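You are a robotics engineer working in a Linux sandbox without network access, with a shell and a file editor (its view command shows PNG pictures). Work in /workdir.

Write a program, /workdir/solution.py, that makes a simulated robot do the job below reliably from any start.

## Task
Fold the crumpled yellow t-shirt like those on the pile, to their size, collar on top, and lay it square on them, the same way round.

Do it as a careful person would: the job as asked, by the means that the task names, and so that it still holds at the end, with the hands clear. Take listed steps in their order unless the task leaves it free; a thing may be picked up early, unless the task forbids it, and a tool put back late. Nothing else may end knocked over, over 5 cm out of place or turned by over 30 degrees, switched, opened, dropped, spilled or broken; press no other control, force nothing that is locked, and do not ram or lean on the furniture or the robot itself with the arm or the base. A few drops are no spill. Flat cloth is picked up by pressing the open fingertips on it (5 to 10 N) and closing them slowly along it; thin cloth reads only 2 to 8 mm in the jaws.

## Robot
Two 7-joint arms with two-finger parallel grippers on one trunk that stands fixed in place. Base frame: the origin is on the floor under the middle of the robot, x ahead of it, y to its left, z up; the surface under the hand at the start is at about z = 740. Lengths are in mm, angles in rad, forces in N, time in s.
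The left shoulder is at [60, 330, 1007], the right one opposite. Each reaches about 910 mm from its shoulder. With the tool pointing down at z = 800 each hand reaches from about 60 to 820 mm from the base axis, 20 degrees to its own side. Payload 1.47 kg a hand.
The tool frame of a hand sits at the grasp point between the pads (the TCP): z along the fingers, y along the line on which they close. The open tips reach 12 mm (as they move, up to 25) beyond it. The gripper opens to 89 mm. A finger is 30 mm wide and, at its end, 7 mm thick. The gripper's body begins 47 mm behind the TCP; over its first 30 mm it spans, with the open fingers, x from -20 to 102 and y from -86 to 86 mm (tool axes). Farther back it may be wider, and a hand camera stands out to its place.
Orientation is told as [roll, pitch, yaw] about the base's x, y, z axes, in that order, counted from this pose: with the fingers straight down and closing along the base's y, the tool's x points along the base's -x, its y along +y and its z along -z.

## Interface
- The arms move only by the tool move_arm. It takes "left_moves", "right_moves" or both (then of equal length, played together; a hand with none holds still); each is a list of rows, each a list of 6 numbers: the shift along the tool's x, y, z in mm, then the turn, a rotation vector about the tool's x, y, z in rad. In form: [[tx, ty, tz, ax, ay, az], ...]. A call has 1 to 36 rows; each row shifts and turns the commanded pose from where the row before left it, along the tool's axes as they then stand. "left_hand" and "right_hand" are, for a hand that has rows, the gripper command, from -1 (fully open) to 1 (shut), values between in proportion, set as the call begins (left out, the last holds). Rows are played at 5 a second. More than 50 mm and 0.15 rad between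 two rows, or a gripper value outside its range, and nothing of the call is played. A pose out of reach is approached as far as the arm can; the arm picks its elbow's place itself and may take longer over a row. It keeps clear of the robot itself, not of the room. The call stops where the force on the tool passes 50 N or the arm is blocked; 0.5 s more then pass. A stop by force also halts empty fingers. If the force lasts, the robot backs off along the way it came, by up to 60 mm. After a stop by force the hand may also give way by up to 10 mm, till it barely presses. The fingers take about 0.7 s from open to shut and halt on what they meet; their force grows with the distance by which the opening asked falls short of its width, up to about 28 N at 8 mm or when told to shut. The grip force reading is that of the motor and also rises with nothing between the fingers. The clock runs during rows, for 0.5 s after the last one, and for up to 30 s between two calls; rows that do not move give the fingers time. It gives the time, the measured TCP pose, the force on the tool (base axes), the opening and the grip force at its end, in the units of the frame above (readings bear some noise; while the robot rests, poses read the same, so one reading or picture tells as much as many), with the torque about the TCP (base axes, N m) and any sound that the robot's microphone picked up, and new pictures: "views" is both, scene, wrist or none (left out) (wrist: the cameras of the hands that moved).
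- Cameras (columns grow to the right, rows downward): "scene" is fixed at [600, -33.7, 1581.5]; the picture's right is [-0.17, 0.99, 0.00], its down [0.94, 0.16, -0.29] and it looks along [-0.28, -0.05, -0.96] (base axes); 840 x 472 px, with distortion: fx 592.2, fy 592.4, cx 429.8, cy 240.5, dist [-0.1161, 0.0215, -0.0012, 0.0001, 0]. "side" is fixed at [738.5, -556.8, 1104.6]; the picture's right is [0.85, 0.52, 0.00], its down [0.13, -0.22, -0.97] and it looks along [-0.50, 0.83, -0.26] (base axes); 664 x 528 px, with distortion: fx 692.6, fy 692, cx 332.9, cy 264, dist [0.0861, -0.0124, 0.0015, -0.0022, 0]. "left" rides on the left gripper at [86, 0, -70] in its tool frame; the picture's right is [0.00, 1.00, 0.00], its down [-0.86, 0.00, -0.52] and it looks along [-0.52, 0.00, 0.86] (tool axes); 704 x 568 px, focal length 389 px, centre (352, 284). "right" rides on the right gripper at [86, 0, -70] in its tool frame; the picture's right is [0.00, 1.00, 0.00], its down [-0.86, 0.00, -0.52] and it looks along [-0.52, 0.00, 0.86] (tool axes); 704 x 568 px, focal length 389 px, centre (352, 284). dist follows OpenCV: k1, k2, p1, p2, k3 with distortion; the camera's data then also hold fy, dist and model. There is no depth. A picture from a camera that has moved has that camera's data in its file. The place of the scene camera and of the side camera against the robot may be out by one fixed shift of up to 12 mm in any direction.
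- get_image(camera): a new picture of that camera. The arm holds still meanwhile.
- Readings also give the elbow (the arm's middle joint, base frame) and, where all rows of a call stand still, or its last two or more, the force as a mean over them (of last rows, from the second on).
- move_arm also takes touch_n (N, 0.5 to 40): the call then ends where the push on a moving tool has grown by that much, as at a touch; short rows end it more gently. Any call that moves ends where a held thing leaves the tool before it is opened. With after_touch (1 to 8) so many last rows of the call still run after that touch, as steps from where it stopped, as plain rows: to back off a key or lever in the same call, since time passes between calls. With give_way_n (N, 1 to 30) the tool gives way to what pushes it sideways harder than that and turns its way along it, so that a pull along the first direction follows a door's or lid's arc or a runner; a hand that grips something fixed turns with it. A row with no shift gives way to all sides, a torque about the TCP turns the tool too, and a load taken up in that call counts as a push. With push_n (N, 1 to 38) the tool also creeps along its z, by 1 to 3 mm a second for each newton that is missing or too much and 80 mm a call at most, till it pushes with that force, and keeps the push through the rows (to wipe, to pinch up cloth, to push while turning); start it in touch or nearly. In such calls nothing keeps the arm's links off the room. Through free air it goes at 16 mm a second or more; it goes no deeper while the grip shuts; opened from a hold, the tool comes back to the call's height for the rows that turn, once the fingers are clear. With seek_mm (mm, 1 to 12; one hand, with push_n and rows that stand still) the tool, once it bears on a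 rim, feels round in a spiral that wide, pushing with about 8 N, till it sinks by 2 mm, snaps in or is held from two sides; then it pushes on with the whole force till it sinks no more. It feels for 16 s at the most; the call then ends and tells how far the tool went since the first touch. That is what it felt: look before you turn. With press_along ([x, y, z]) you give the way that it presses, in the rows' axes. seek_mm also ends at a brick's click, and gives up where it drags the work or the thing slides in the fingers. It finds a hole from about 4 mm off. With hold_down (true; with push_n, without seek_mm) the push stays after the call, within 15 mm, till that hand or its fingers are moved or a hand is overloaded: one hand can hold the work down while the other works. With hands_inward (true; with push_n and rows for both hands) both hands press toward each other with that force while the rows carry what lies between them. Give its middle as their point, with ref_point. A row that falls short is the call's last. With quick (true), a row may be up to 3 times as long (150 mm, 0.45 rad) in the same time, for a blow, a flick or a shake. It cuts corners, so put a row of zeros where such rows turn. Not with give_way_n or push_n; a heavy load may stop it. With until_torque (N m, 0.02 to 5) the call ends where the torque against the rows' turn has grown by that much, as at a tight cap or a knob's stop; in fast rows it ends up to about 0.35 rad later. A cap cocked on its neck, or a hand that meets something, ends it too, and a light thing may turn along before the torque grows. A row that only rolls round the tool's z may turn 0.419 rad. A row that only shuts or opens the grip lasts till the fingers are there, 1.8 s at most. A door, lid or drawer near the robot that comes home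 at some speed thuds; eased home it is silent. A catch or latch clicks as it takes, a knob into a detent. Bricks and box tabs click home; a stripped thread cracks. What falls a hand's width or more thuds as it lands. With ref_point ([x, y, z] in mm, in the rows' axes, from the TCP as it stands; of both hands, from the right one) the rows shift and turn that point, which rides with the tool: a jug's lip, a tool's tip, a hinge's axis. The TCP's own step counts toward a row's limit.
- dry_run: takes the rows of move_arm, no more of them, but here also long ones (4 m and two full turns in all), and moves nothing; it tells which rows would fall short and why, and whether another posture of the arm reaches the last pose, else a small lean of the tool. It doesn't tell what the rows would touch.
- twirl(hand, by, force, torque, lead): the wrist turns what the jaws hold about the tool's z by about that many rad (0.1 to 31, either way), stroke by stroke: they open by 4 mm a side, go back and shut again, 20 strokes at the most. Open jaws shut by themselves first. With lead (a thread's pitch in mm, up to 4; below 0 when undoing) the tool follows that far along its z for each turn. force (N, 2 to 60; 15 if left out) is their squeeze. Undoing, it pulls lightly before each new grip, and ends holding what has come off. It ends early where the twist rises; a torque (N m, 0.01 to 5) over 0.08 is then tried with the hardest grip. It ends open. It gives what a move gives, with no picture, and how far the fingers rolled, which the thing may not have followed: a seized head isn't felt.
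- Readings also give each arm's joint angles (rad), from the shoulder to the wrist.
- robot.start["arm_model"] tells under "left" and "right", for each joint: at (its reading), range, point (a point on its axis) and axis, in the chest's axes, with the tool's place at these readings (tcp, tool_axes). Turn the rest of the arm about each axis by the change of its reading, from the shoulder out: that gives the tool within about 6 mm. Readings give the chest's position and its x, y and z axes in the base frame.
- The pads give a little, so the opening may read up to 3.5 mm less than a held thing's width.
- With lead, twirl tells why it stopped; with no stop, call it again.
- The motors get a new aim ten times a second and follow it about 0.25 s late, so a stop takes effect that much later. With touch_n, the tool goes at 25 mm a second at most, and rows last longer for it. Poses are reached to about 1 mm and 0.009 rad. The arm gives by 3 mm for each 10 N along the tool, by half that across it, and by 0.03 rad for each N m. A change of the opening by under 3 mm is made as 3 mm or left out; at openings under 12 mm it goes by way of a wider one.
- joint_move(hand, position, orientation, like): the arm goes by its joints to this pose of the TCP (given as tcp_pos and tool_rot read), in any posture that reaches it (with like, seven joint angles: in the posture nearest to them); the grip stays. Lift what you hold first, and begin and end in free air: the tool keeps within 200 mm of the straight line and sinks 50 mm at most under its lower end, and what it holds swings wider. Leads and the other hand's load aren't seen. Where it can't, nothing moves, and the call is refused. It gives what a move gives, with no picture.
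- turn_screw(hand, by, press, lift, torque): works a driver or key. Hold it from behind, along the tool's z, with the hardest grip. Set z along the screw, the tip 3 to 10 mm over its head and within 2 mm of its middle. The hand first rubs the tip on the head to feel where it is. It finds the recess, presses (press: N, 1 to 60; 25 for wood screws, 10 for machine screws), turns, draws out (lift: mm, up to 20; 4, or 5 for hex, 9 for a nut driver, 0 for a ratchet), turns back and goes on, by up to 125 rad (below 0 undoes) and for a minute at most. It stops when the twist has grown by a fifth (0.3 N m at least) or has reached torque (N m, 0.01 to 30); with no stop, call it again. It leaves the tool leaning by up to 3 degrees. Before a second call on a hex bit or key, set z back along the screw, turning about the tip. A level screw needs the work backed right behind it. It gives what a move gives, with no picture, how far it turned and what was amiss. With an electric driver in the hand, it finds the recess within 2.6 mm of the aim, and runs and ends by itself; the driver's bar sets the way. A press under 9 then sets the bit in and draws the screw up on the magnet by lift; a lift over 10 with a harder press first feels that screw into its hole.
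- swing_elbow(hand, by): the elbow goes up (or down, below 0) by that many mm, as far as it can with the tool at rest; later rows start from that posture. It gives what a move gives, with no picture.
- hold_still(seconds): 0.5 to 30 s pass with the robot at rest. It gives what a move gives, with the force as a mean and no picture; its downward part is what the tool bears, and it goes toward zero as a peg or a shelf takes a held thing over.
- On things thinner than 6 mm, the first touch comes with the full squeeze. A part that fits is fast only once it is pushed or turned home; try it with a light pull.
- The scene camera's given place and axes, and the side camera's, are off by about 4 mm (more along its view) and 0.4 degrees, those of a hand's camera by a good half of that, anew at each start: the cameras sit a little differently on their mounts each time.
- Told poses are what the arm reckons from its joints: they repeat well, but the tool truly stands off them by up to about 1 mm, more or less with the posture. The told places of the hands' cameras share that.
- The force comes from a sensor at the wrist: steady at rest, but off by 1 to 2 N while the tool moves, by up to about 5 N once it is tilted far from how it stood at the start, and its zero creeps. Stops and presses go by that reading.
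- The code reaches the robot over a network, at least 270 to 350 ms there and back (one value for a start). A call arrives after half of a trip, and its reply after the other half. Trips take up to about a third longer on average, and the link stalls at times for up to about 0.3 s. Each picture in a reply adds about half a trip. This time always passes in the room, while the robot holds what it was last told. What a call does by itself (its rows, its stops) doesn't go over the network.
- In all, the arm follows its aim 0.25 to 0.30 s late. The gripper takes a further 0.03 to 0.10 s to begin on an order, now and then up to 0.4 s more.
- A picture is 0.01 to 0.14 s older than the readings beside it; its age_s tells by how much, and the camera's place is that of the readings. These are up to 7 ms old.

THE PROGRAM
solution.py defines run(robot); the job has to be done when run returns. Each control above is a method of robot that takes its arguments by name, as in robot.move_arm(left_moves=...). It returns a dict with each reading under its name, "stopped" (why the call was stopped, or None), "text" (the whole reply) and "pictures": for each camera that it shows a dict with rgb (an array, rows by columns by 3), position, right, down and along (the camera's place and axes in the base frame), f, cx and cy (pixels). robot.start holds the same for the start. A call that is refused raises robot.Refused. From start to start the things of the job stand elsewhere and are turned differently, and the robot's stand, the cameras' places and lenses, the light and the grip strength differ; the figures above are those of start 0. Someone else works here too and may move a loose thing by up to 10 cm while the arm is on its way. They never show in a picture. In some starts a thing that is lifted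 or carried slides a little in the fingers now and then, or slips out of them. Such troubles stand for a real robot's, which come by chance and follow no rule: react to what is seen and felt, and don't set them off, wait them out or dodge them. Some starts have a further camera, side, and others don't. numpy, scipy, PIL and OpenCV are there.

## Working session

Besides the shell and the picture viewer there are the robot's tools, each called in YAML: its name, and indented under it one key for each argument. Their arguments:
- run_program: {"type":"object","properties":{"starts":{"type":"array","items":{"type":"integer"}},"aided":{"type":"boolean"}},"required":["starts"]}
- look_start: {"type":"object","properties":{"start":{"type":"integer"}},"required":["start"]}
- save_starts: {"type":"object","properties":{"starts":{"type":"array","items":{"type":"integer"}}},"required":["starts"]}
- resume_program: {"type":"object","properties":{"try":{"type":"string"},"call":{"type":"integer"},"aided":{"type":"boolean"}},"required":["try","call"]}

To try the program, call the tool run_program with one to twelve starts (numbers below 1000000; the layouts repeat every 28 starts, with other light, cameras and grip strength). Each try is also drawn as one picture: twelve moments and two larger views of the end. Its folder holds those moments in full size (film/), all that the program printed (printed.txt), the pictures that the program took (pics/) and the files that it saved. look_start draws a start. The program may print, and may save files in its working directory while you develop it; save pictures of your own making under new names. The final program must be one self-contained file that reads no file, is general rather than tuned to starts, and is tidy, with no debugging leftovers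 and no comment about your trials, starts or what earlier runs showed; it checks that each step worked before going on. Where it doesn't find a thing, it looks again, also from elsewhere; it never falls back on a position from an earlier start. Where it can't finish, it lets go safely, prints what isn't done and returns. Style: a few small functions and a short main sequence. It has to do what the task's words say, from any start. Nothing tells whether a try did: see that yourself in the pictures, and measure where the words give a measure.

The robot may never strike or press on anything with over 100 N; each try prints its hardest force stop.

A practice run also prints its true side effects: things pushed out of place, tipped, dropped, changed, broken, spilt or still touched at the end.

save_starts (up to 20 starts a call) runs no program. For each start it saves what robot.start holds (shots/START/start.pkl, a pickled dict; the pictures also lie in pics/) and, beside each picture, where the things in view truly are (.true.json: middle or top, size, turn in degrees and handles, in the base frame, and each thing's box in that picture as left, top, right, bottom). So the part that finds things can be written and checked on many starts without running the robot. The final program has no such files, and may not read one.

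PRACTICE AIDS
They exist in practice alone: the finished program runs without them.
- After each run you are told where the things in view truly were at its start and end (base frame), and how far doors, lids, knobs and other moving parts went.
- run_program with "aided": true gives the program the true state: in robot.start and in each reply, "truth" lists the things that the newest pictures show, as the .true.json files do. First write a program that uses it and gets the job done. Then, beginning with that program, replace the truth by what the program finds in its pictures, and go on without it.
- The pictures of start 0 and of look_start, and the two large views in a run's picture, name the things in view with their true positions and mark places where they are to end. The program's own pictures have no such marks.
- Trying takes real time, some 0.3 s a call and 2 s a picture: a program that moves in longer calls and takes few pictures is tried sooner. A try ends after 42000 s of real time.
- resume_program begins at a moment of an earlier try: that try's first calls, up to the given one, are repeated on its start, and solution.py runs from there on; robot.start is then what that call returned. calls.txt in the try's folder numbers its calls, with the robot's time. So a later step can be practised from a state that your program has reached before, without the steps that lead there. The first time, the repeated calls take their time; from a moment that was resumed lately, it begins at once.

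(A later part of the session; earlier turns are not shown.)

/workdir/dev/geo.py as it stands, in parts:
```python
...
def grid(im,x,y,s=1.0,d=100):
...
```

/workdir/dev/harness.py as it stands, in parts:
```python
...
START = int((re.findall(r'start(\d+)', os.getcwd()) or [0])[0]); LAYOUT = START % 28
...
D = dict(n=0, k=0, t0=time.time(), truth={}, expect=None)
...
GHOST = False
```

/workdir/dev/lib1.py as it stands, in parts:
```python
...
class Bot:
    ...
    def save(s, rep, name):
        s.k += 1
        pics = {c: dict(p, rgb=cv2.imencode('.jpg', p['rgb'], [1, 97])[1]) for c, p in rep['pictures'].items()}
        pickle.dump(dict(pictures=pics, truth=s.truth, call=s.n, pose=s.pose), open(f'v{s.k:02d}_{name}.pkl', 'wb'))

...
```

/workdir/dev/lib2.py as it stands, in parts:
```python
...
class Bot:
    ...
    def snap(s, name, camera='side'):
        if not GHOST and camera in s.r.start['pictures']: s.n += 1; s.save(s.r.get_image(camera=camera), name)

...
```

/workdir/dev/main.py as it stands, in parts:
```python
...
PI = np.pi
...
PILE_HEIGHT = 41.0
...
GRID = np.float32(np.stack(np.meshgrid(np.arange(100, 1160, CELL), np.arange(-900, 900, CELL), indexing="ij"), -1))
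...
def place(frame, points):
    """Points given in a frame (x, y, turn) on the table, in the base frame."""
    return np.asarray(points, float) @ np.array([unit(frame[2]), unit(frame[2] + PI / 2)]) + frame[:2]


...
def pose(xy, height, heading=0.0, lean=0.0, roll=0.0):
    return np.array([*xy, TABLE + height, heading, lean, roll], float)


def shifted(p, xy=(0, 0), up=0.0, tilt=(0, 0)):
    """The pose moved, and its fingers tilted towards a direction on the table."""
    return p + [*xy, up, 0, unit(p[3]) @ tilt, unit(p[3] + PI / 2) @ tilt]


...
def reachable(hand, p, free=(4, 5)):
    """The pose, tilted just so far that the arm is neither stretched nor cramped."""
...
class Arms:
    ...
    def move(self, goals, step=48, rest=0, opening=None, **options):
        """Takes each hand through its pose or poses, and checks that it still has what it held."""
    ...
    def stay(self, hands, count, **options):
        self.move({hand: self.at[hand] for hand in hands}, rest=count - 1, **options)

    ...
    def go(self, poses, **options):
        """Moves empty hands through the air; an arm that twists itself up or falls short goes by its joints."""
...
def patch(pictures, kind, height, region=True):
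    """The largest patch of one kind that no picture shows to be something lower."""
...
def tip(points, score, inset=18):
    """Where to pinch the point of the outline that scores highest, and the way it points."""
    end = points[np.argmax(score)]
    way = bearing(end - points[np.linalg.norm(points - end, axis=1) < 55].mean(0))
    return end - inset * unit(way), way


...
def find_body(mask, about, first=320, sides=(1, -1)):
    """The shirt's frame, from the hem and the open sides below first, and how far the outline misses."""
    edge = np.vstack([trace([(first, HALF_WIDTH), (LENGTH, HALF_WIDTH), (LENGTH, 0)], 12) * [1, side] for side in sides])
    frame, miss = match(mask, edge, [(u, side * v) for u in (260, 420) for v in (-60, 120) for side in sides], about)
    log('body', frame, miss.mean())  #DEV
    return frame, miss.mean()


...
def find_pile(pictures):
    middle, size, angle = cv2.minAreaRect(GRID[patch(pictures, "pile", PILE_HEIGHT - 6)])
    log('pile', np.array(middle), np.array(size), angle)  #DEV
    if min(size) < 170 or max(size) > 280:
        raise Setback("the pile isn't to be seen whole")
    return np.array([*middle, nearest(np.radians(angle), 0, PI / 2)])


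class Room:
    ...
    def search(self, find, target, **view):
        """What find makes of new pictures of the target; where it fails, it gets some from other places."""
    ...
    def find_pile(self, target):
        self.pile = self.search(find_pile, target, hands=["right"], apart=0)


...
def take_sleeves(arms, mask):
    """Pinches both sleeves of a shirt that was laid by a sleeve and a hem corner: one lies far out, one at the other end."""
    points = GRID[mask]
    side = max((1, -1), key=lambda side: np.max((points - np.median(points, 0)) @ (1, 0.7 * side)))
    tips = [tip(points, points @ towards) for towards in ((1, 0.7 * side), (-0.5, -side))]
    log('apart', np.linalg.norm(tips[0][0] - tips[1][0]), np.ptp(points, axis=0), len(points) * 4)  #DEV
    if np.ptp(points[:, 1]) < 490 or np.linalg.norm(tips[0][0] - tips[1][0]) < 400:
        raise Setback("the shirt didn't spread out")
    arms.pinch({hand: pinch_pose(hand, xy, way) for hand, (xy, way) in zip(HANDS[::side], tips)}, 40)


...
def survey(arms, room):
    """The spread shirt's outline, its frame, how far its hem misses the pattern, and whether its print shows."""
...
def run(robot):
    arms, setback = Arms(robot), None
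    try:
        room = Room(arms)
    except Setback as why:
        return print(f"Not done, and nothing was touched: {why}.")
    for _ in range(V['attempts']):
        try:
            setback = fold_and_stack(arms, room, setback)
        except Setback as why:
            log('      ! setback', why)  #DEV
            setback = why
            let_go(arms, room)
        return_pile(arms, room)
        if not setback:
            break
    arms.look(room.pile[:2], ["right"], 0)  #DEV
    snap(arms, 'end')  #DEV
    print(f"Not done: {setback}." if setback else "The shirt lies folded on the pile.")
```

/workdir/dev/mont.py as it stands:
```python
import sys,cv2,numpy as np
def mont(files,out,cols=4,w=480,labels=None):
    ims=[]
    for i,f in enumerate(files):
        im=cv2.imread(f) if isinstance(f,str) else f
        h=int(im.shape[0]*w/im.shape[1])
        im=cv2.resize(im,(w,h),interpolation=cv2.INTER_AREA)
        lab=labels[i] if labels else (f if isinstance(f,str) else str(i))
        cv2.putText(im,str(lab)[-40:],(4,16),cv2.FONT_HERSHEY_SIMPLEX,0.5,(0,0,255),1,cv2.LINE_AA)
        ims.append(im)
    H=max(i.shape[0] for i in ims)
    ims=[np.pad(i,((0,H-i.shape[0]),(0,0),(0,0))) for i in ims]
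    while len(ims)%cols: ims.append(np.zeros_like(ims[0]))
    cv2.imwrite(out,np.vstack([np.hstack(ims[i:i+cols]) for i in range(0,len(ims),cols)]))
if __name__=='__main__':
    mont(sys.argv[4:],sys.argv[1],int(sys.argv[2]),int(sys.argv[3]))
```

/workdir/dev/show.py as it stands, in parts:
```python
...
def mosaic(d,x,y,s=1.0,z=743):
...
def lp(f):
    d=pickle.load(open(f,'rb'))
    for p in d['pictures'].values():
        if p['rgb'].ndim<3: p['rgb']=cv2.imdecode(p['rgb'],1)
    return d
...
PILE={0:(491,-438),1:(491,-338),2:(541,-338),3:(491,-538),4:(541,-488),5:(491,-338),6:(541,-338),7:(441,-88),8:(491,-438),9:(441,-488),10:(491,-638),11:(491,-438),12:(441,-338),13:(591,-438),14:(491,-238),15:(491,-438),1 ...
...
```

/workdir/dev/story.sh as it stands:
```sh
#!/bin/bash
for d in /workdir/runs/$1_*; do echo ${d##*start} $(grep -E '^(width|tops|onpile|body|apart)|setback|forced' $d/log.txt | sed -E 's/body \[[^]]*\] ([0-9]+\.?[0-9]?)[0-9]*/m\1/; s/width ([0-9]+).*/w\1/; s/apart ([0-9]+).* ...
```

View /tmp/q.png

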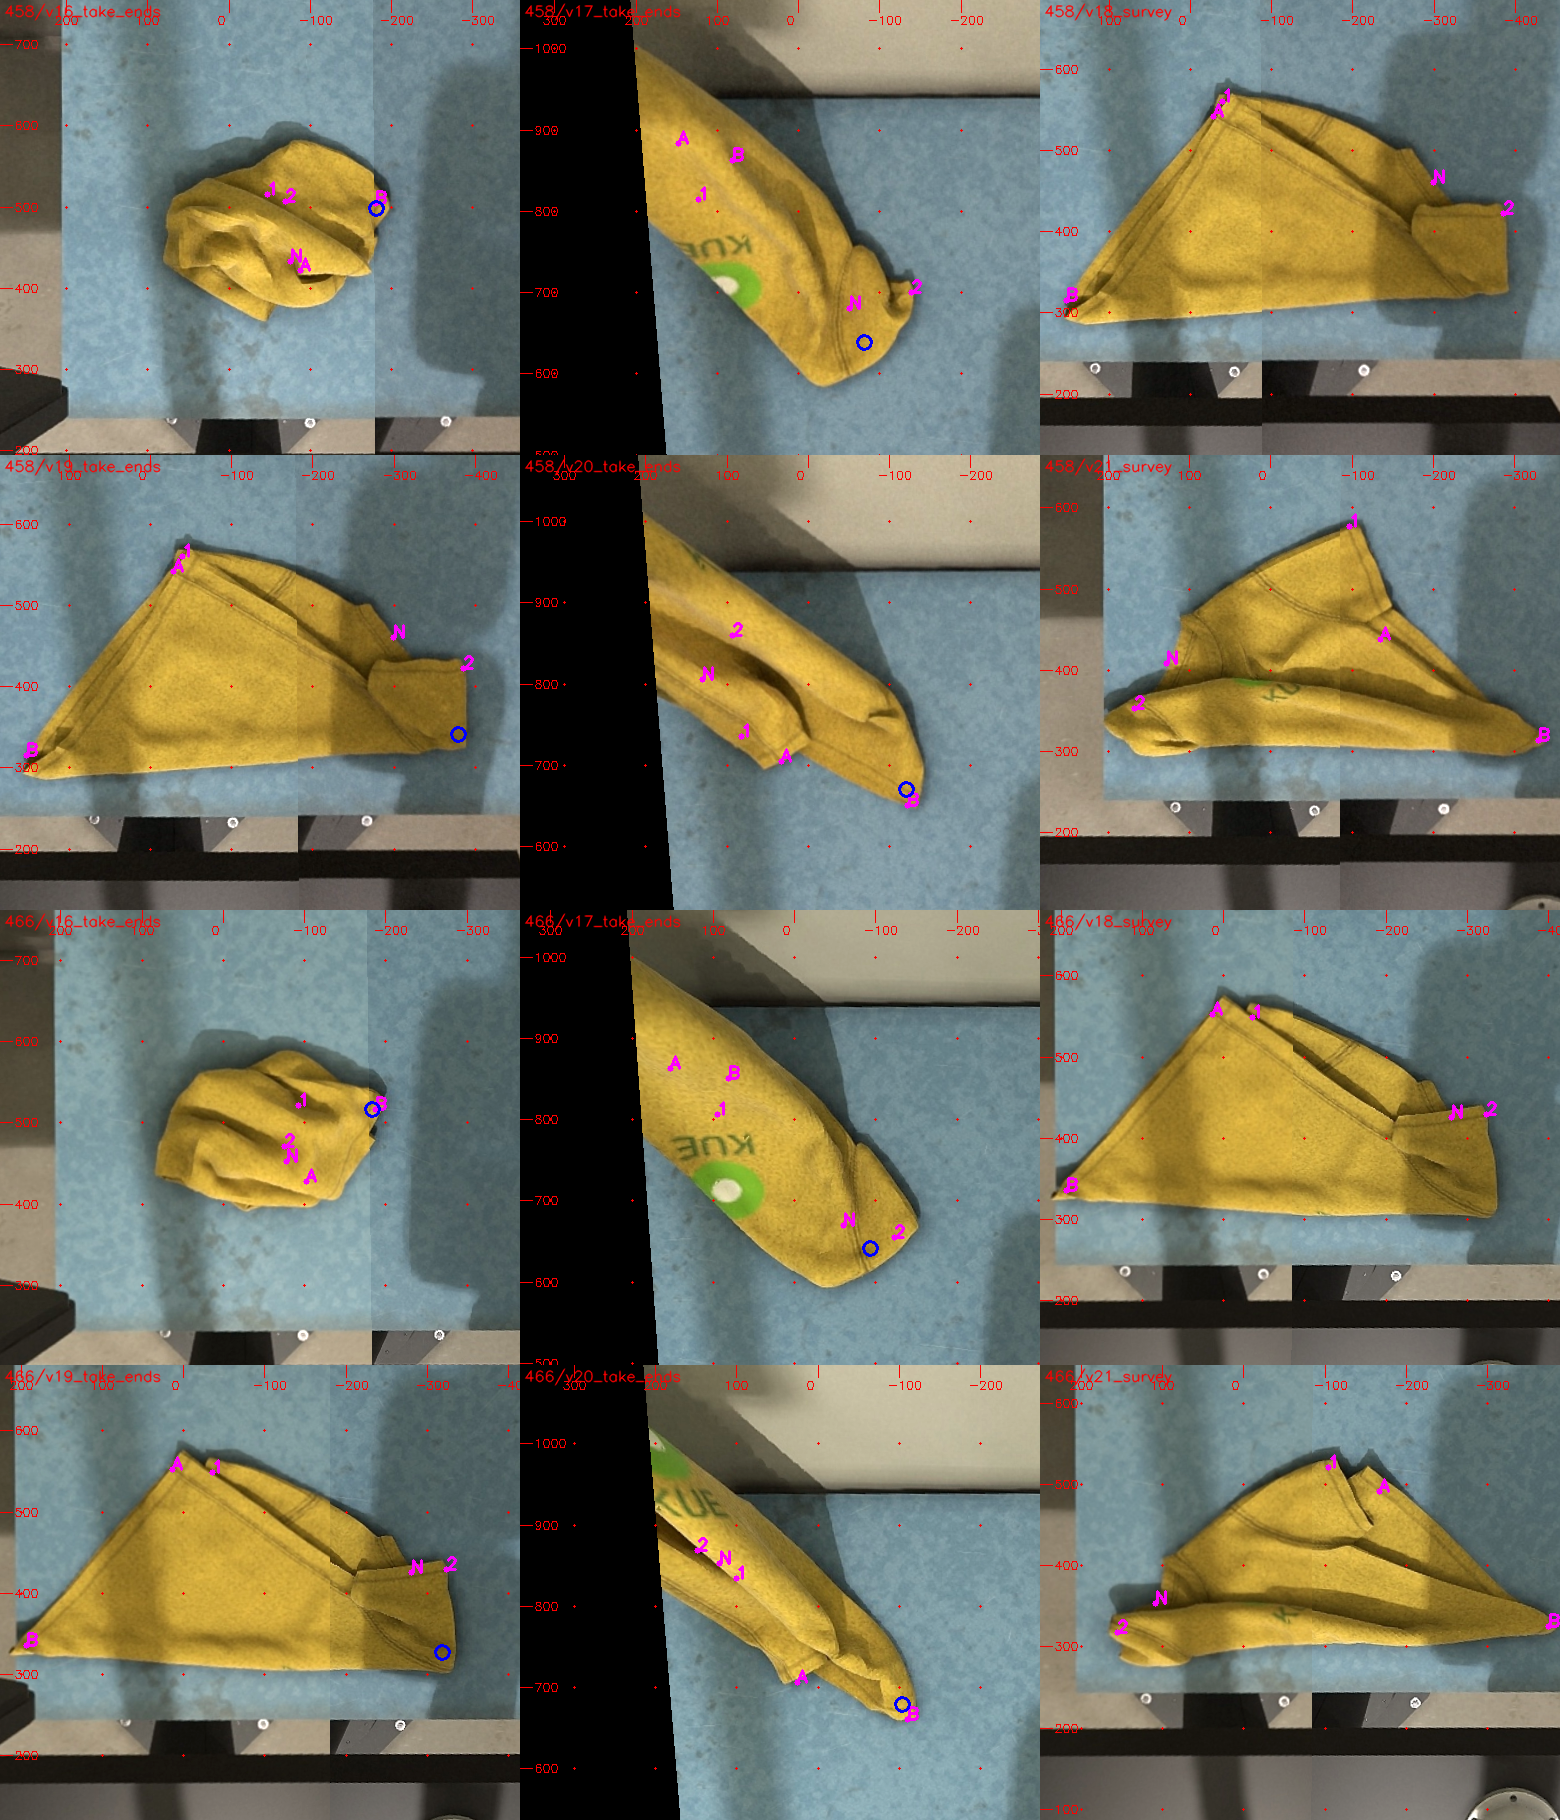

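```bash
cd /workdir; cat dev/tri.py; cat dev/show.py | head -50; dev/story.sh 031 | sed -E 's/tops \[[^]]*\]/T/g; s/onpile \[[^]]*\] \[[^]]*\]/P/g'
```

```text
import sys,glob
sys.path.insert(0,'/workdir/dev')
from show import *
exec(open('/workdir/dev/main.py').read().replace('if GHOST','if False'))
def log(*a): pass
fs=sys.argv[1:]; ims=[]
for f in fs:
    d=lp(f); pics=list(d['pictures'].values())
    st=int(re.search(r'start(\d+)',f).group(1))%28; px,py=PILE[st]
    mask=patch(pics,'shirt',4,GRID[...,1]>py-200); pts=GRID[mask]; c=np.array([0,(pts[:,1].min()+pts[:,1].max())/2])
    side=max((1,-1),key=lambda s:((pts-c)@(1,0.7*s)).max())
    free,_=tip(pts,pts@(1,0.7*side)); held,_=tip(pts,pts@(-0.5,-side))
    x=(px-200,px+260); y=(c[1]-330,c[1]+330); s=1.6
    im=grid(mosaic(d,x,y,s),x,y,s)
    t=d['truth']['yellow']
    P=lambda p:(int((y[1]-p[1])/s),int((x[1]-p[0])/s))
    for i,p in enumerate(t['own_corners']): cv2.circle(im,P(p),3,(255,0,255),-1); cv2.putText(im,'AB12N'[i],P(p),0,0.6,(255,0,255),2)
    for p in (free,held): cv2.circle(im,P(p),7,(0,0,255),2)
    ims.append(im[:,:,::-1].copy())
mont(ims,'/tmp/a.png',5,310,[f.replace('runs/','')[4:17] for f in fs])
import sys,glob,os,re
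sys.path.insert(0,'/workdir/dev')
from geo import *
from mont import mont
def mosaic(d,x,y,s=1.0,z=743):
    pics=[p for c,p in d['pictures'].items() if c in('left','right')]
    acc=None
    X,Y=np.meshgrid(np.arange(x[1],x[0],-s),np.arange(y[1],y[0],-s),indexing='ij')
    best=np.full(X.shape,-1e9); out=np.zeros(X.shape+(3,),np.uint8)
    for p in pics:
        uv=project(p,np.stack([X,Y,np.full_like(X,z)],-1)).astype(np.float32)
        im=cv2.remap(p['rgb'],uv[...,0],uv[...,1],cv2.INTER_LINEAR)
        ok=(uv[...,0]>0)&(uv[...,0]<703)&(uv[...,1]>0)&(uv[...,1]<567)
        fing=(uv[...,1]>345)&(abs(uv[...,0]-352)>135)
        sc=np.where(ok,-np.hypot(X-p['position'][0],Y-p['position'][1])-2000*fing,-1e9)
        m=sc>best; out[m]=im[m]; best=np.maximum(best,sc)
    return out
def lp(f):
    d=pickle.load(open(f,'rb'))
    for p in d['pictures'].values():
        if p['rgb'].ndim<3: p['rgb']=cv2.imdecode(p['rgb'],1)
    return d
def panel(f,s=1.6):
    d=lp(f)
    if not any(c in d['pictures'] for c in('left','right')):
        return list(d['pictures'].values())[0]['rgb'][:,:,::-1].copy()
    st=int(re.search(r'start(\d+)',f).group(1))%28
    px,py=PILE[st]; x=(px-290,px+370); y=(py-130,py+800)
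    im=grid(mosaic(d,x,y,s),x,y,s)
    t=(d.get('truth') or {}).get('yellow')
    if t:
        for i,p in enumerate(t['own_corners']+[t['neck']]):
            c=(int((y[1]-p[1])/s),int((x[1]-p[0])/s)); cv2.circle(im,c,3,(255,0,255),-1); cv2.putText(im,'AB12N'[i],c,0,0.5,(255,0,255),1)
    return im[:,:,::-1].copy()
PILE={0:(491,-438),1:(491,-338),2:(541,-338),3:(491,-538),4:(541,-488),5:(491,-338),6:(541,-338),7:(441,-88),8:(491,-438),9:(441,-488),10:(491,-638),11:(491,-438),12:(441,-338),13:(591,-438),14:(491,-238),15:(491,-438),16:(541,-388),17:(441,-388),18:(491,-638),19:(491,-438),20:(491,-488),21:(441,-188),22:(441,-288),23:(591,-538),24:(441,-388),25:(491,-438),26:(591,-438),27:(641,-288)}
if __name__=='__main__':
    fs=sys.argv[4:]
    mont([panel(f) for f in fs],sys.argv[1],int(sys.argv[2]),int(sys.argv[3]),[f.replace('runs/','')[:-4] for f in fs])
366 variant {'attempts': 5,'shake': 'x','forced': } w506 m4.2 m2.8 T 4 203 m2.7 m1.9 P ! forced ! setback forced w519 m11.5 a394 ! didn't spread out w555 m9.4 a448 w519 m3.5 m2.7 T 6 209 True ! lies front up w555 m11.9 a448 w479 m11.5 ! didn't spread out w513 m9.7 a444 w489 m11.8 ! didn't spread out
367 variant {'attempts': 5,'shake': 'x','forced': } w514 m4.9 ! slipped from the fingers w502 m4.4 m3.6 T 24 191 True ! lies front up w463 m8.9 a365 ! didn't spread out w492 m8 a349 ! didn't spread out w555 m11.7 a469 w535 m3.1 m2.1 T 0 204 m2.6 m2 P ! forced ! setback forced
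370 variant {'attempts': 5,'shake': 'x','forced': } w521 m4.6 m3.9 T 13 207 m3.8 m1.2 ! setback a sleeve didn't fold over w515 m11.7 a430 w491 m8.7 ! didn't spread out w537 m11.6 a456 w504 m4.9 m2.8 T 2 215 m3 m1.4 P ! forced ! setback forced w449 m15.4 a467 w517 m9.5 ! didn't spread out w525 m13.4 a412 w464 m14.1 ! didn't spread out
372 variant {'attempts': 5,'shake': 'z','forced': } w472 m3.9 m2.4 T 8 202 m2.2 m1.4 P ! forced ! setback forced w470 m14.9 a421 w508 m9.5 ! didn't spread out w555 m12.3 a463 w529 m2.8 m2.2 T 1 206 m2.5
374 variant {'attempts': 5,'shake': '','forced': } w522 m3.6 m2.7 T -1 207 m3.1 m2.2 P ! forced ! setback forced w532 m11.7 a507 w555 m12 ! didn't spread out w555 m14.7 a449 w497 m9.1 ! didn't spread out w527 m11.1 a518 w555 m12 ! didn't spread out w555 m12.3 a450 w488 m9.8 ! didn't spread out
375 variant {'attempts': 5,'shake': '','forced': } w497 m6.3 m3.6 T 16 208 m3.8 m1.9 P ! forced ! setback forced w555 m13 a460 w534 m3 m3 T 4 217 m2.6
381 variant {'attempts': 5,'shake': 'z','forced': } w511 m4.3 m2.2 T 1 263 m2.2 m1.4 P ! forced ! setback forced w548 m11.7 a462 w504 m2.9 m2.8 T 8 244 m2.8
382 variant {'attempts': 5,'shake': '','forced': } w503 m3 m3.5 T 5 259 m3.1 m1.9 P ! doesn't lie square on the pile w495 m12.6 a466 w516 m3.4 m3.2 T -2 220 m2.9 m2 P ! doesn't lie square on the pile ! setback the fingers didn't catch the cloth ! setback the fingers didn't catch the cloth ! setback the fingers didn't catch the cloth
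384 variant {'attempts': 5,'shake': '','forced': } ! isn't to be seen ! isn't to be seen ! isn't to be seen ! isn't to be seen ! isn't to be seen
389 variant {'attempts': 5,'shake': 'x','forced': } w523 m4.4 m5.4 T 4 232 m5 m1.7 P ! forced ! setback forced w502 m12.4 a473 w530 m3.5 m2.6 T -4 216 m2.9
395 variant {'attempts': 5,'shake': 'z','forced': } w524 m3.8 m3.5 T -1 215 m4.1 m1.9 P ! forced ! setback forced w557 m10.2 a474 w543 m4 m3.6 T 4 221 m3.3
423 variant {'attempts': 5,'shake': '','forced': } w533 m2.9 m2.6 T 3 241 m2.4 m1.9 P ! forced ! setback forced w555 m11 a473 w537 m2.3 m2.9 T 3 203 m3.1
```

```bash
cd /workdir; cat > /tmp/t.py <<'E'
import sys,glob
sys.path.insert(0,'/workdir/dev')
from show import *
exec(open('/workdir/dev/main.py').read().replace('if GHOST','if False'))
def log(*a): pass
ims=[];names=[]
for f in sorted(glob.glob('runs/03[13]_*/v*survey.pkl')+glob.glob('runs/028_*/v*survey.pkl')):
    d=lp(f); pics=list(d['pictures'].values())
    st=int(re.search(r'start(\d+)',f).group(1))%28; px,py=PILE[st]
    try: mask=patch(pics,'shirt',4,GRID[...,1]>py-200)
    except Setback: continue
    body,miss=find_body(mask,0)
    if miss<8: continue
    pts=GRID[mask]; c=np.median(pts,0)
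    side=max((1,-1),key=lambda s:((pts-c)@(1,0.7*s)).max())
    free,_=tip(pts,pts@(1,0.7*side)); held,_=tip(pts,pts@(-0.5,-side))
    cy=(pts[:,1].min()+pts[:,1].max())/2
    x=(px-220,px+240); y=(cy-330,cy+330); s=1.6
    im=grid(mosaic(d,x,y,s),x,y,s)
    t=d['truth']['yellow']
    P=lambda p:(int((y[1]-p[1])/s),int((x[1]-p[0])/s))
    for i,p in enumerate(t['own_corners']): cv2.circle(im,P(p),3,(255,0,255),-1); cv2.putText(im,'AB12N'[i],P(p),0,0.6,(255,0,255),2)
    for p in (free,held): cv2.circle(im,P(p),7,(0,0,255),2)
    ims.append(im[:,:,::-1].copy()); names.append(f.split('start')[1][:7]+f' a{np.linalg.norm(free-held):.0f} w{np.ptp(pts[:,1]):.0f} A{len(pts)*4/1000:.0f}')
print(len(ims))
mont(ims,'/tmp/a.png',6,310,names)
E
python3 /tmp/t.py
```

```text
72
```

View /tmp/a.png

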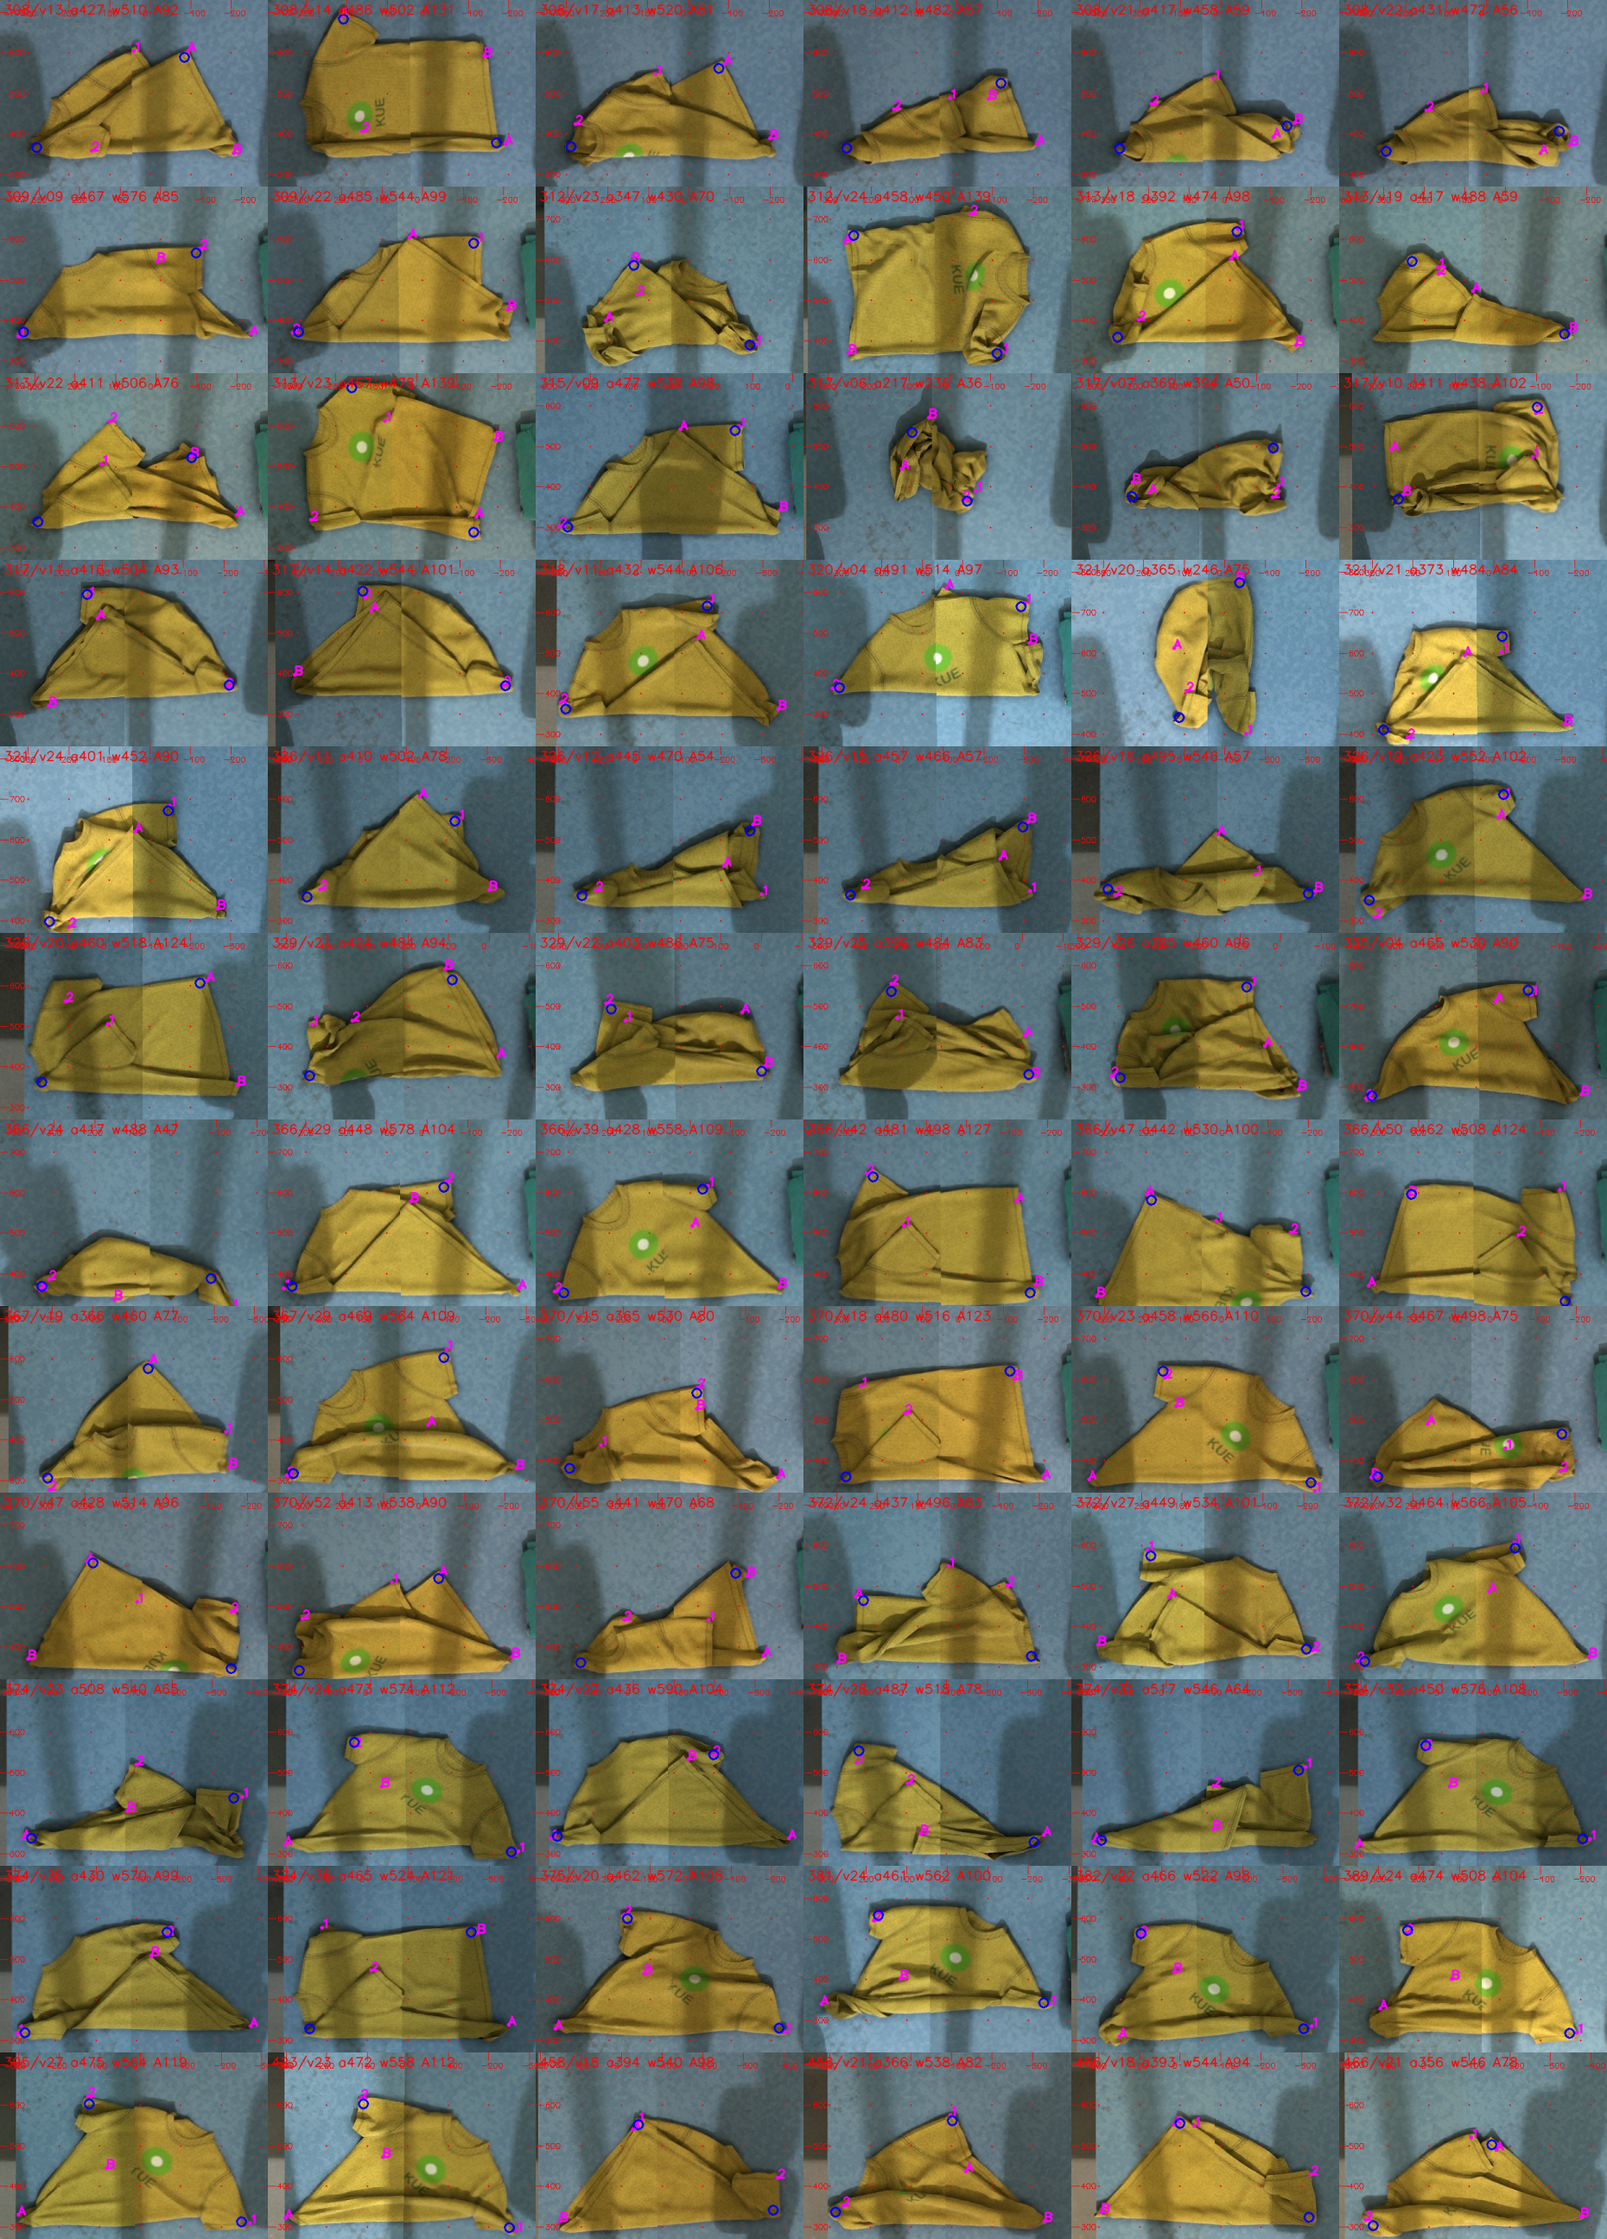

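```bash
cd /workdir; cat dev/var.py dev/mk2.sh; python3 - <<'E'
s=open('dev/main.py').read()
s=s.replace("if np.ptp(points[:, 1]) < 490 or np.linalg.norm(tips[0][0] - tips[1][0]) < 400:","if np.ptp(points[:, 1]) < 445 or np.linalg.norm(tips[0][0] - tips[1][0]) < 340:")
s=s.replace("    snap(arms, 'end')  #DEV\n","    snap(arms, 'end')  #DEV\n    if not setback: extra(arms, room)  #DEV\n")
open('dev/main.py','w').write(s)
E
for s in 448 471 475; do grep -A1 -E 'look' runs/033_start$s/log.txt | grep -oE '^\[[0-9]+\] [a-z_.]+|top [0-9.]+' | paste - - | awk '{printf "%s:%s ", $2, $4}' | sed 's/.look.go//g'; echo; done
```

```text
V = dict(attempts=3)
GHOSTS = {}
#!/bin/bash
# mk2.sh final | mk2.sh real | mk2.sh ghost   (variants in dev/var.py)
cd /workdir
if [ "$1" = final ]; then grep -v '#DEV$' dev/main.py > solution.py
else cat dev/main.py dev/harness.py dev/var.py > solution.py; [ "$1" = ghost ] && echo "GHOST = True" >> solution.py; fi
python3 -m py_compile solution.py && echo built
__init__.unwind:820.0 __init__:820.0 take_ends:820.0 take_ends:1129.0 open_out.survey:772.0 open_out.survey.unwind:772.0 open_out.survey:772.0 open_out.survey:764.0 fold_sides.fold_side.shoulder_lag:835.0 fold_sides.unwind:775.0 fold_sides:775.0 fold_sides:780.0 fetch_pile.find_pile:787.0 fetch_pile.find_pile:787.0 stack:787.0 inspect_pile:828.0:828.0.unwind:828.0:828.0 
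__init__:820.0 __init__.unwind:820.0 __init__:820.0 take_ends:820.0 take_ends:1126.0 open_out.survey:768.0 open_out.survey.unwind:768.0 open_out.survey:768.0 open_out.survey:764.0 fold_sides.fold_side.shoulder_lag:819.0 fold_sides:775.0 fold_sides:775.0 fold_sides.unwind:775.0 fold_sides:775.0 fetch_pile.find_pile:786.0 fetch_pile.find_pile:786.0 stack:786.0 inspect_pile.unwind:824.0 inspect_pile:824.0:824.0 
__init__:820.0 __init__.unwind:820.0 __init__:820.0 take_ends:820.0 take_ends:1128.0 open_out.survey:765.0 open_out.survey:760.0 fold_sides.fold_side.shoulder_lag:840.0 fold_sides:772.0 fold_sides.unwind:773.0 fold_sides:773.0 fold_sides:773.0 fetch_pile.find_pile:789.0 fetch_pile.find_pile:789.0 stack:789.0 inspect_pile:823.0:823.0 
```

```bash
cd /workdir; cat > dev/var.py <<'E'
V = dict(attempts=3)
GHOSTS = {}
def stereo(arms, room, name):
    pics = {}
    for k, dy in enumerate((-130, -30)):
        arms.go({"right": pose(room.pile[:2] + (0, dy + 110), 270, PI / 2, 0.33)}, opening=89)
        pics['ab'[k]] = arms.robot.get_image(camera='right')['pictures']['right']
    save(arms, pics, name)
    y = D['truth']['yellow']; log('TOP', name, y['top_z'], y['corners'], y['neck'])
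def extra(arms, room):
    room.find_pile(room.pile[:2])
    stereo(arms, room, 'before')
    kind = START % 3
    spots = [(-100, 40), (-100, -40)] if kind < 2 else [(-100, 40), (-100, -40), (-40, 0), (20, 0)]
    for xy in spots:
        p = pose(place(room.pile, xy), PILE_HEIGHT + 42, room.pile[2])
        p = reachable("right", p, free=(4,))
        arms.go({"right": shifted(p, up=40)}, opening=70)
        arms.move({"right": p})
        arms.stay(["right"], 12, push_n=(5, 12, 8)[kind])
        arms.move({"right": shifted(p, up=40)}, step=15)
    stereo(arms, room, 'after')
    snap(arms, 'patted')
E
dev/mk2.sh real; cp dev/main.py dev/main_034.py
```

```text
built
```

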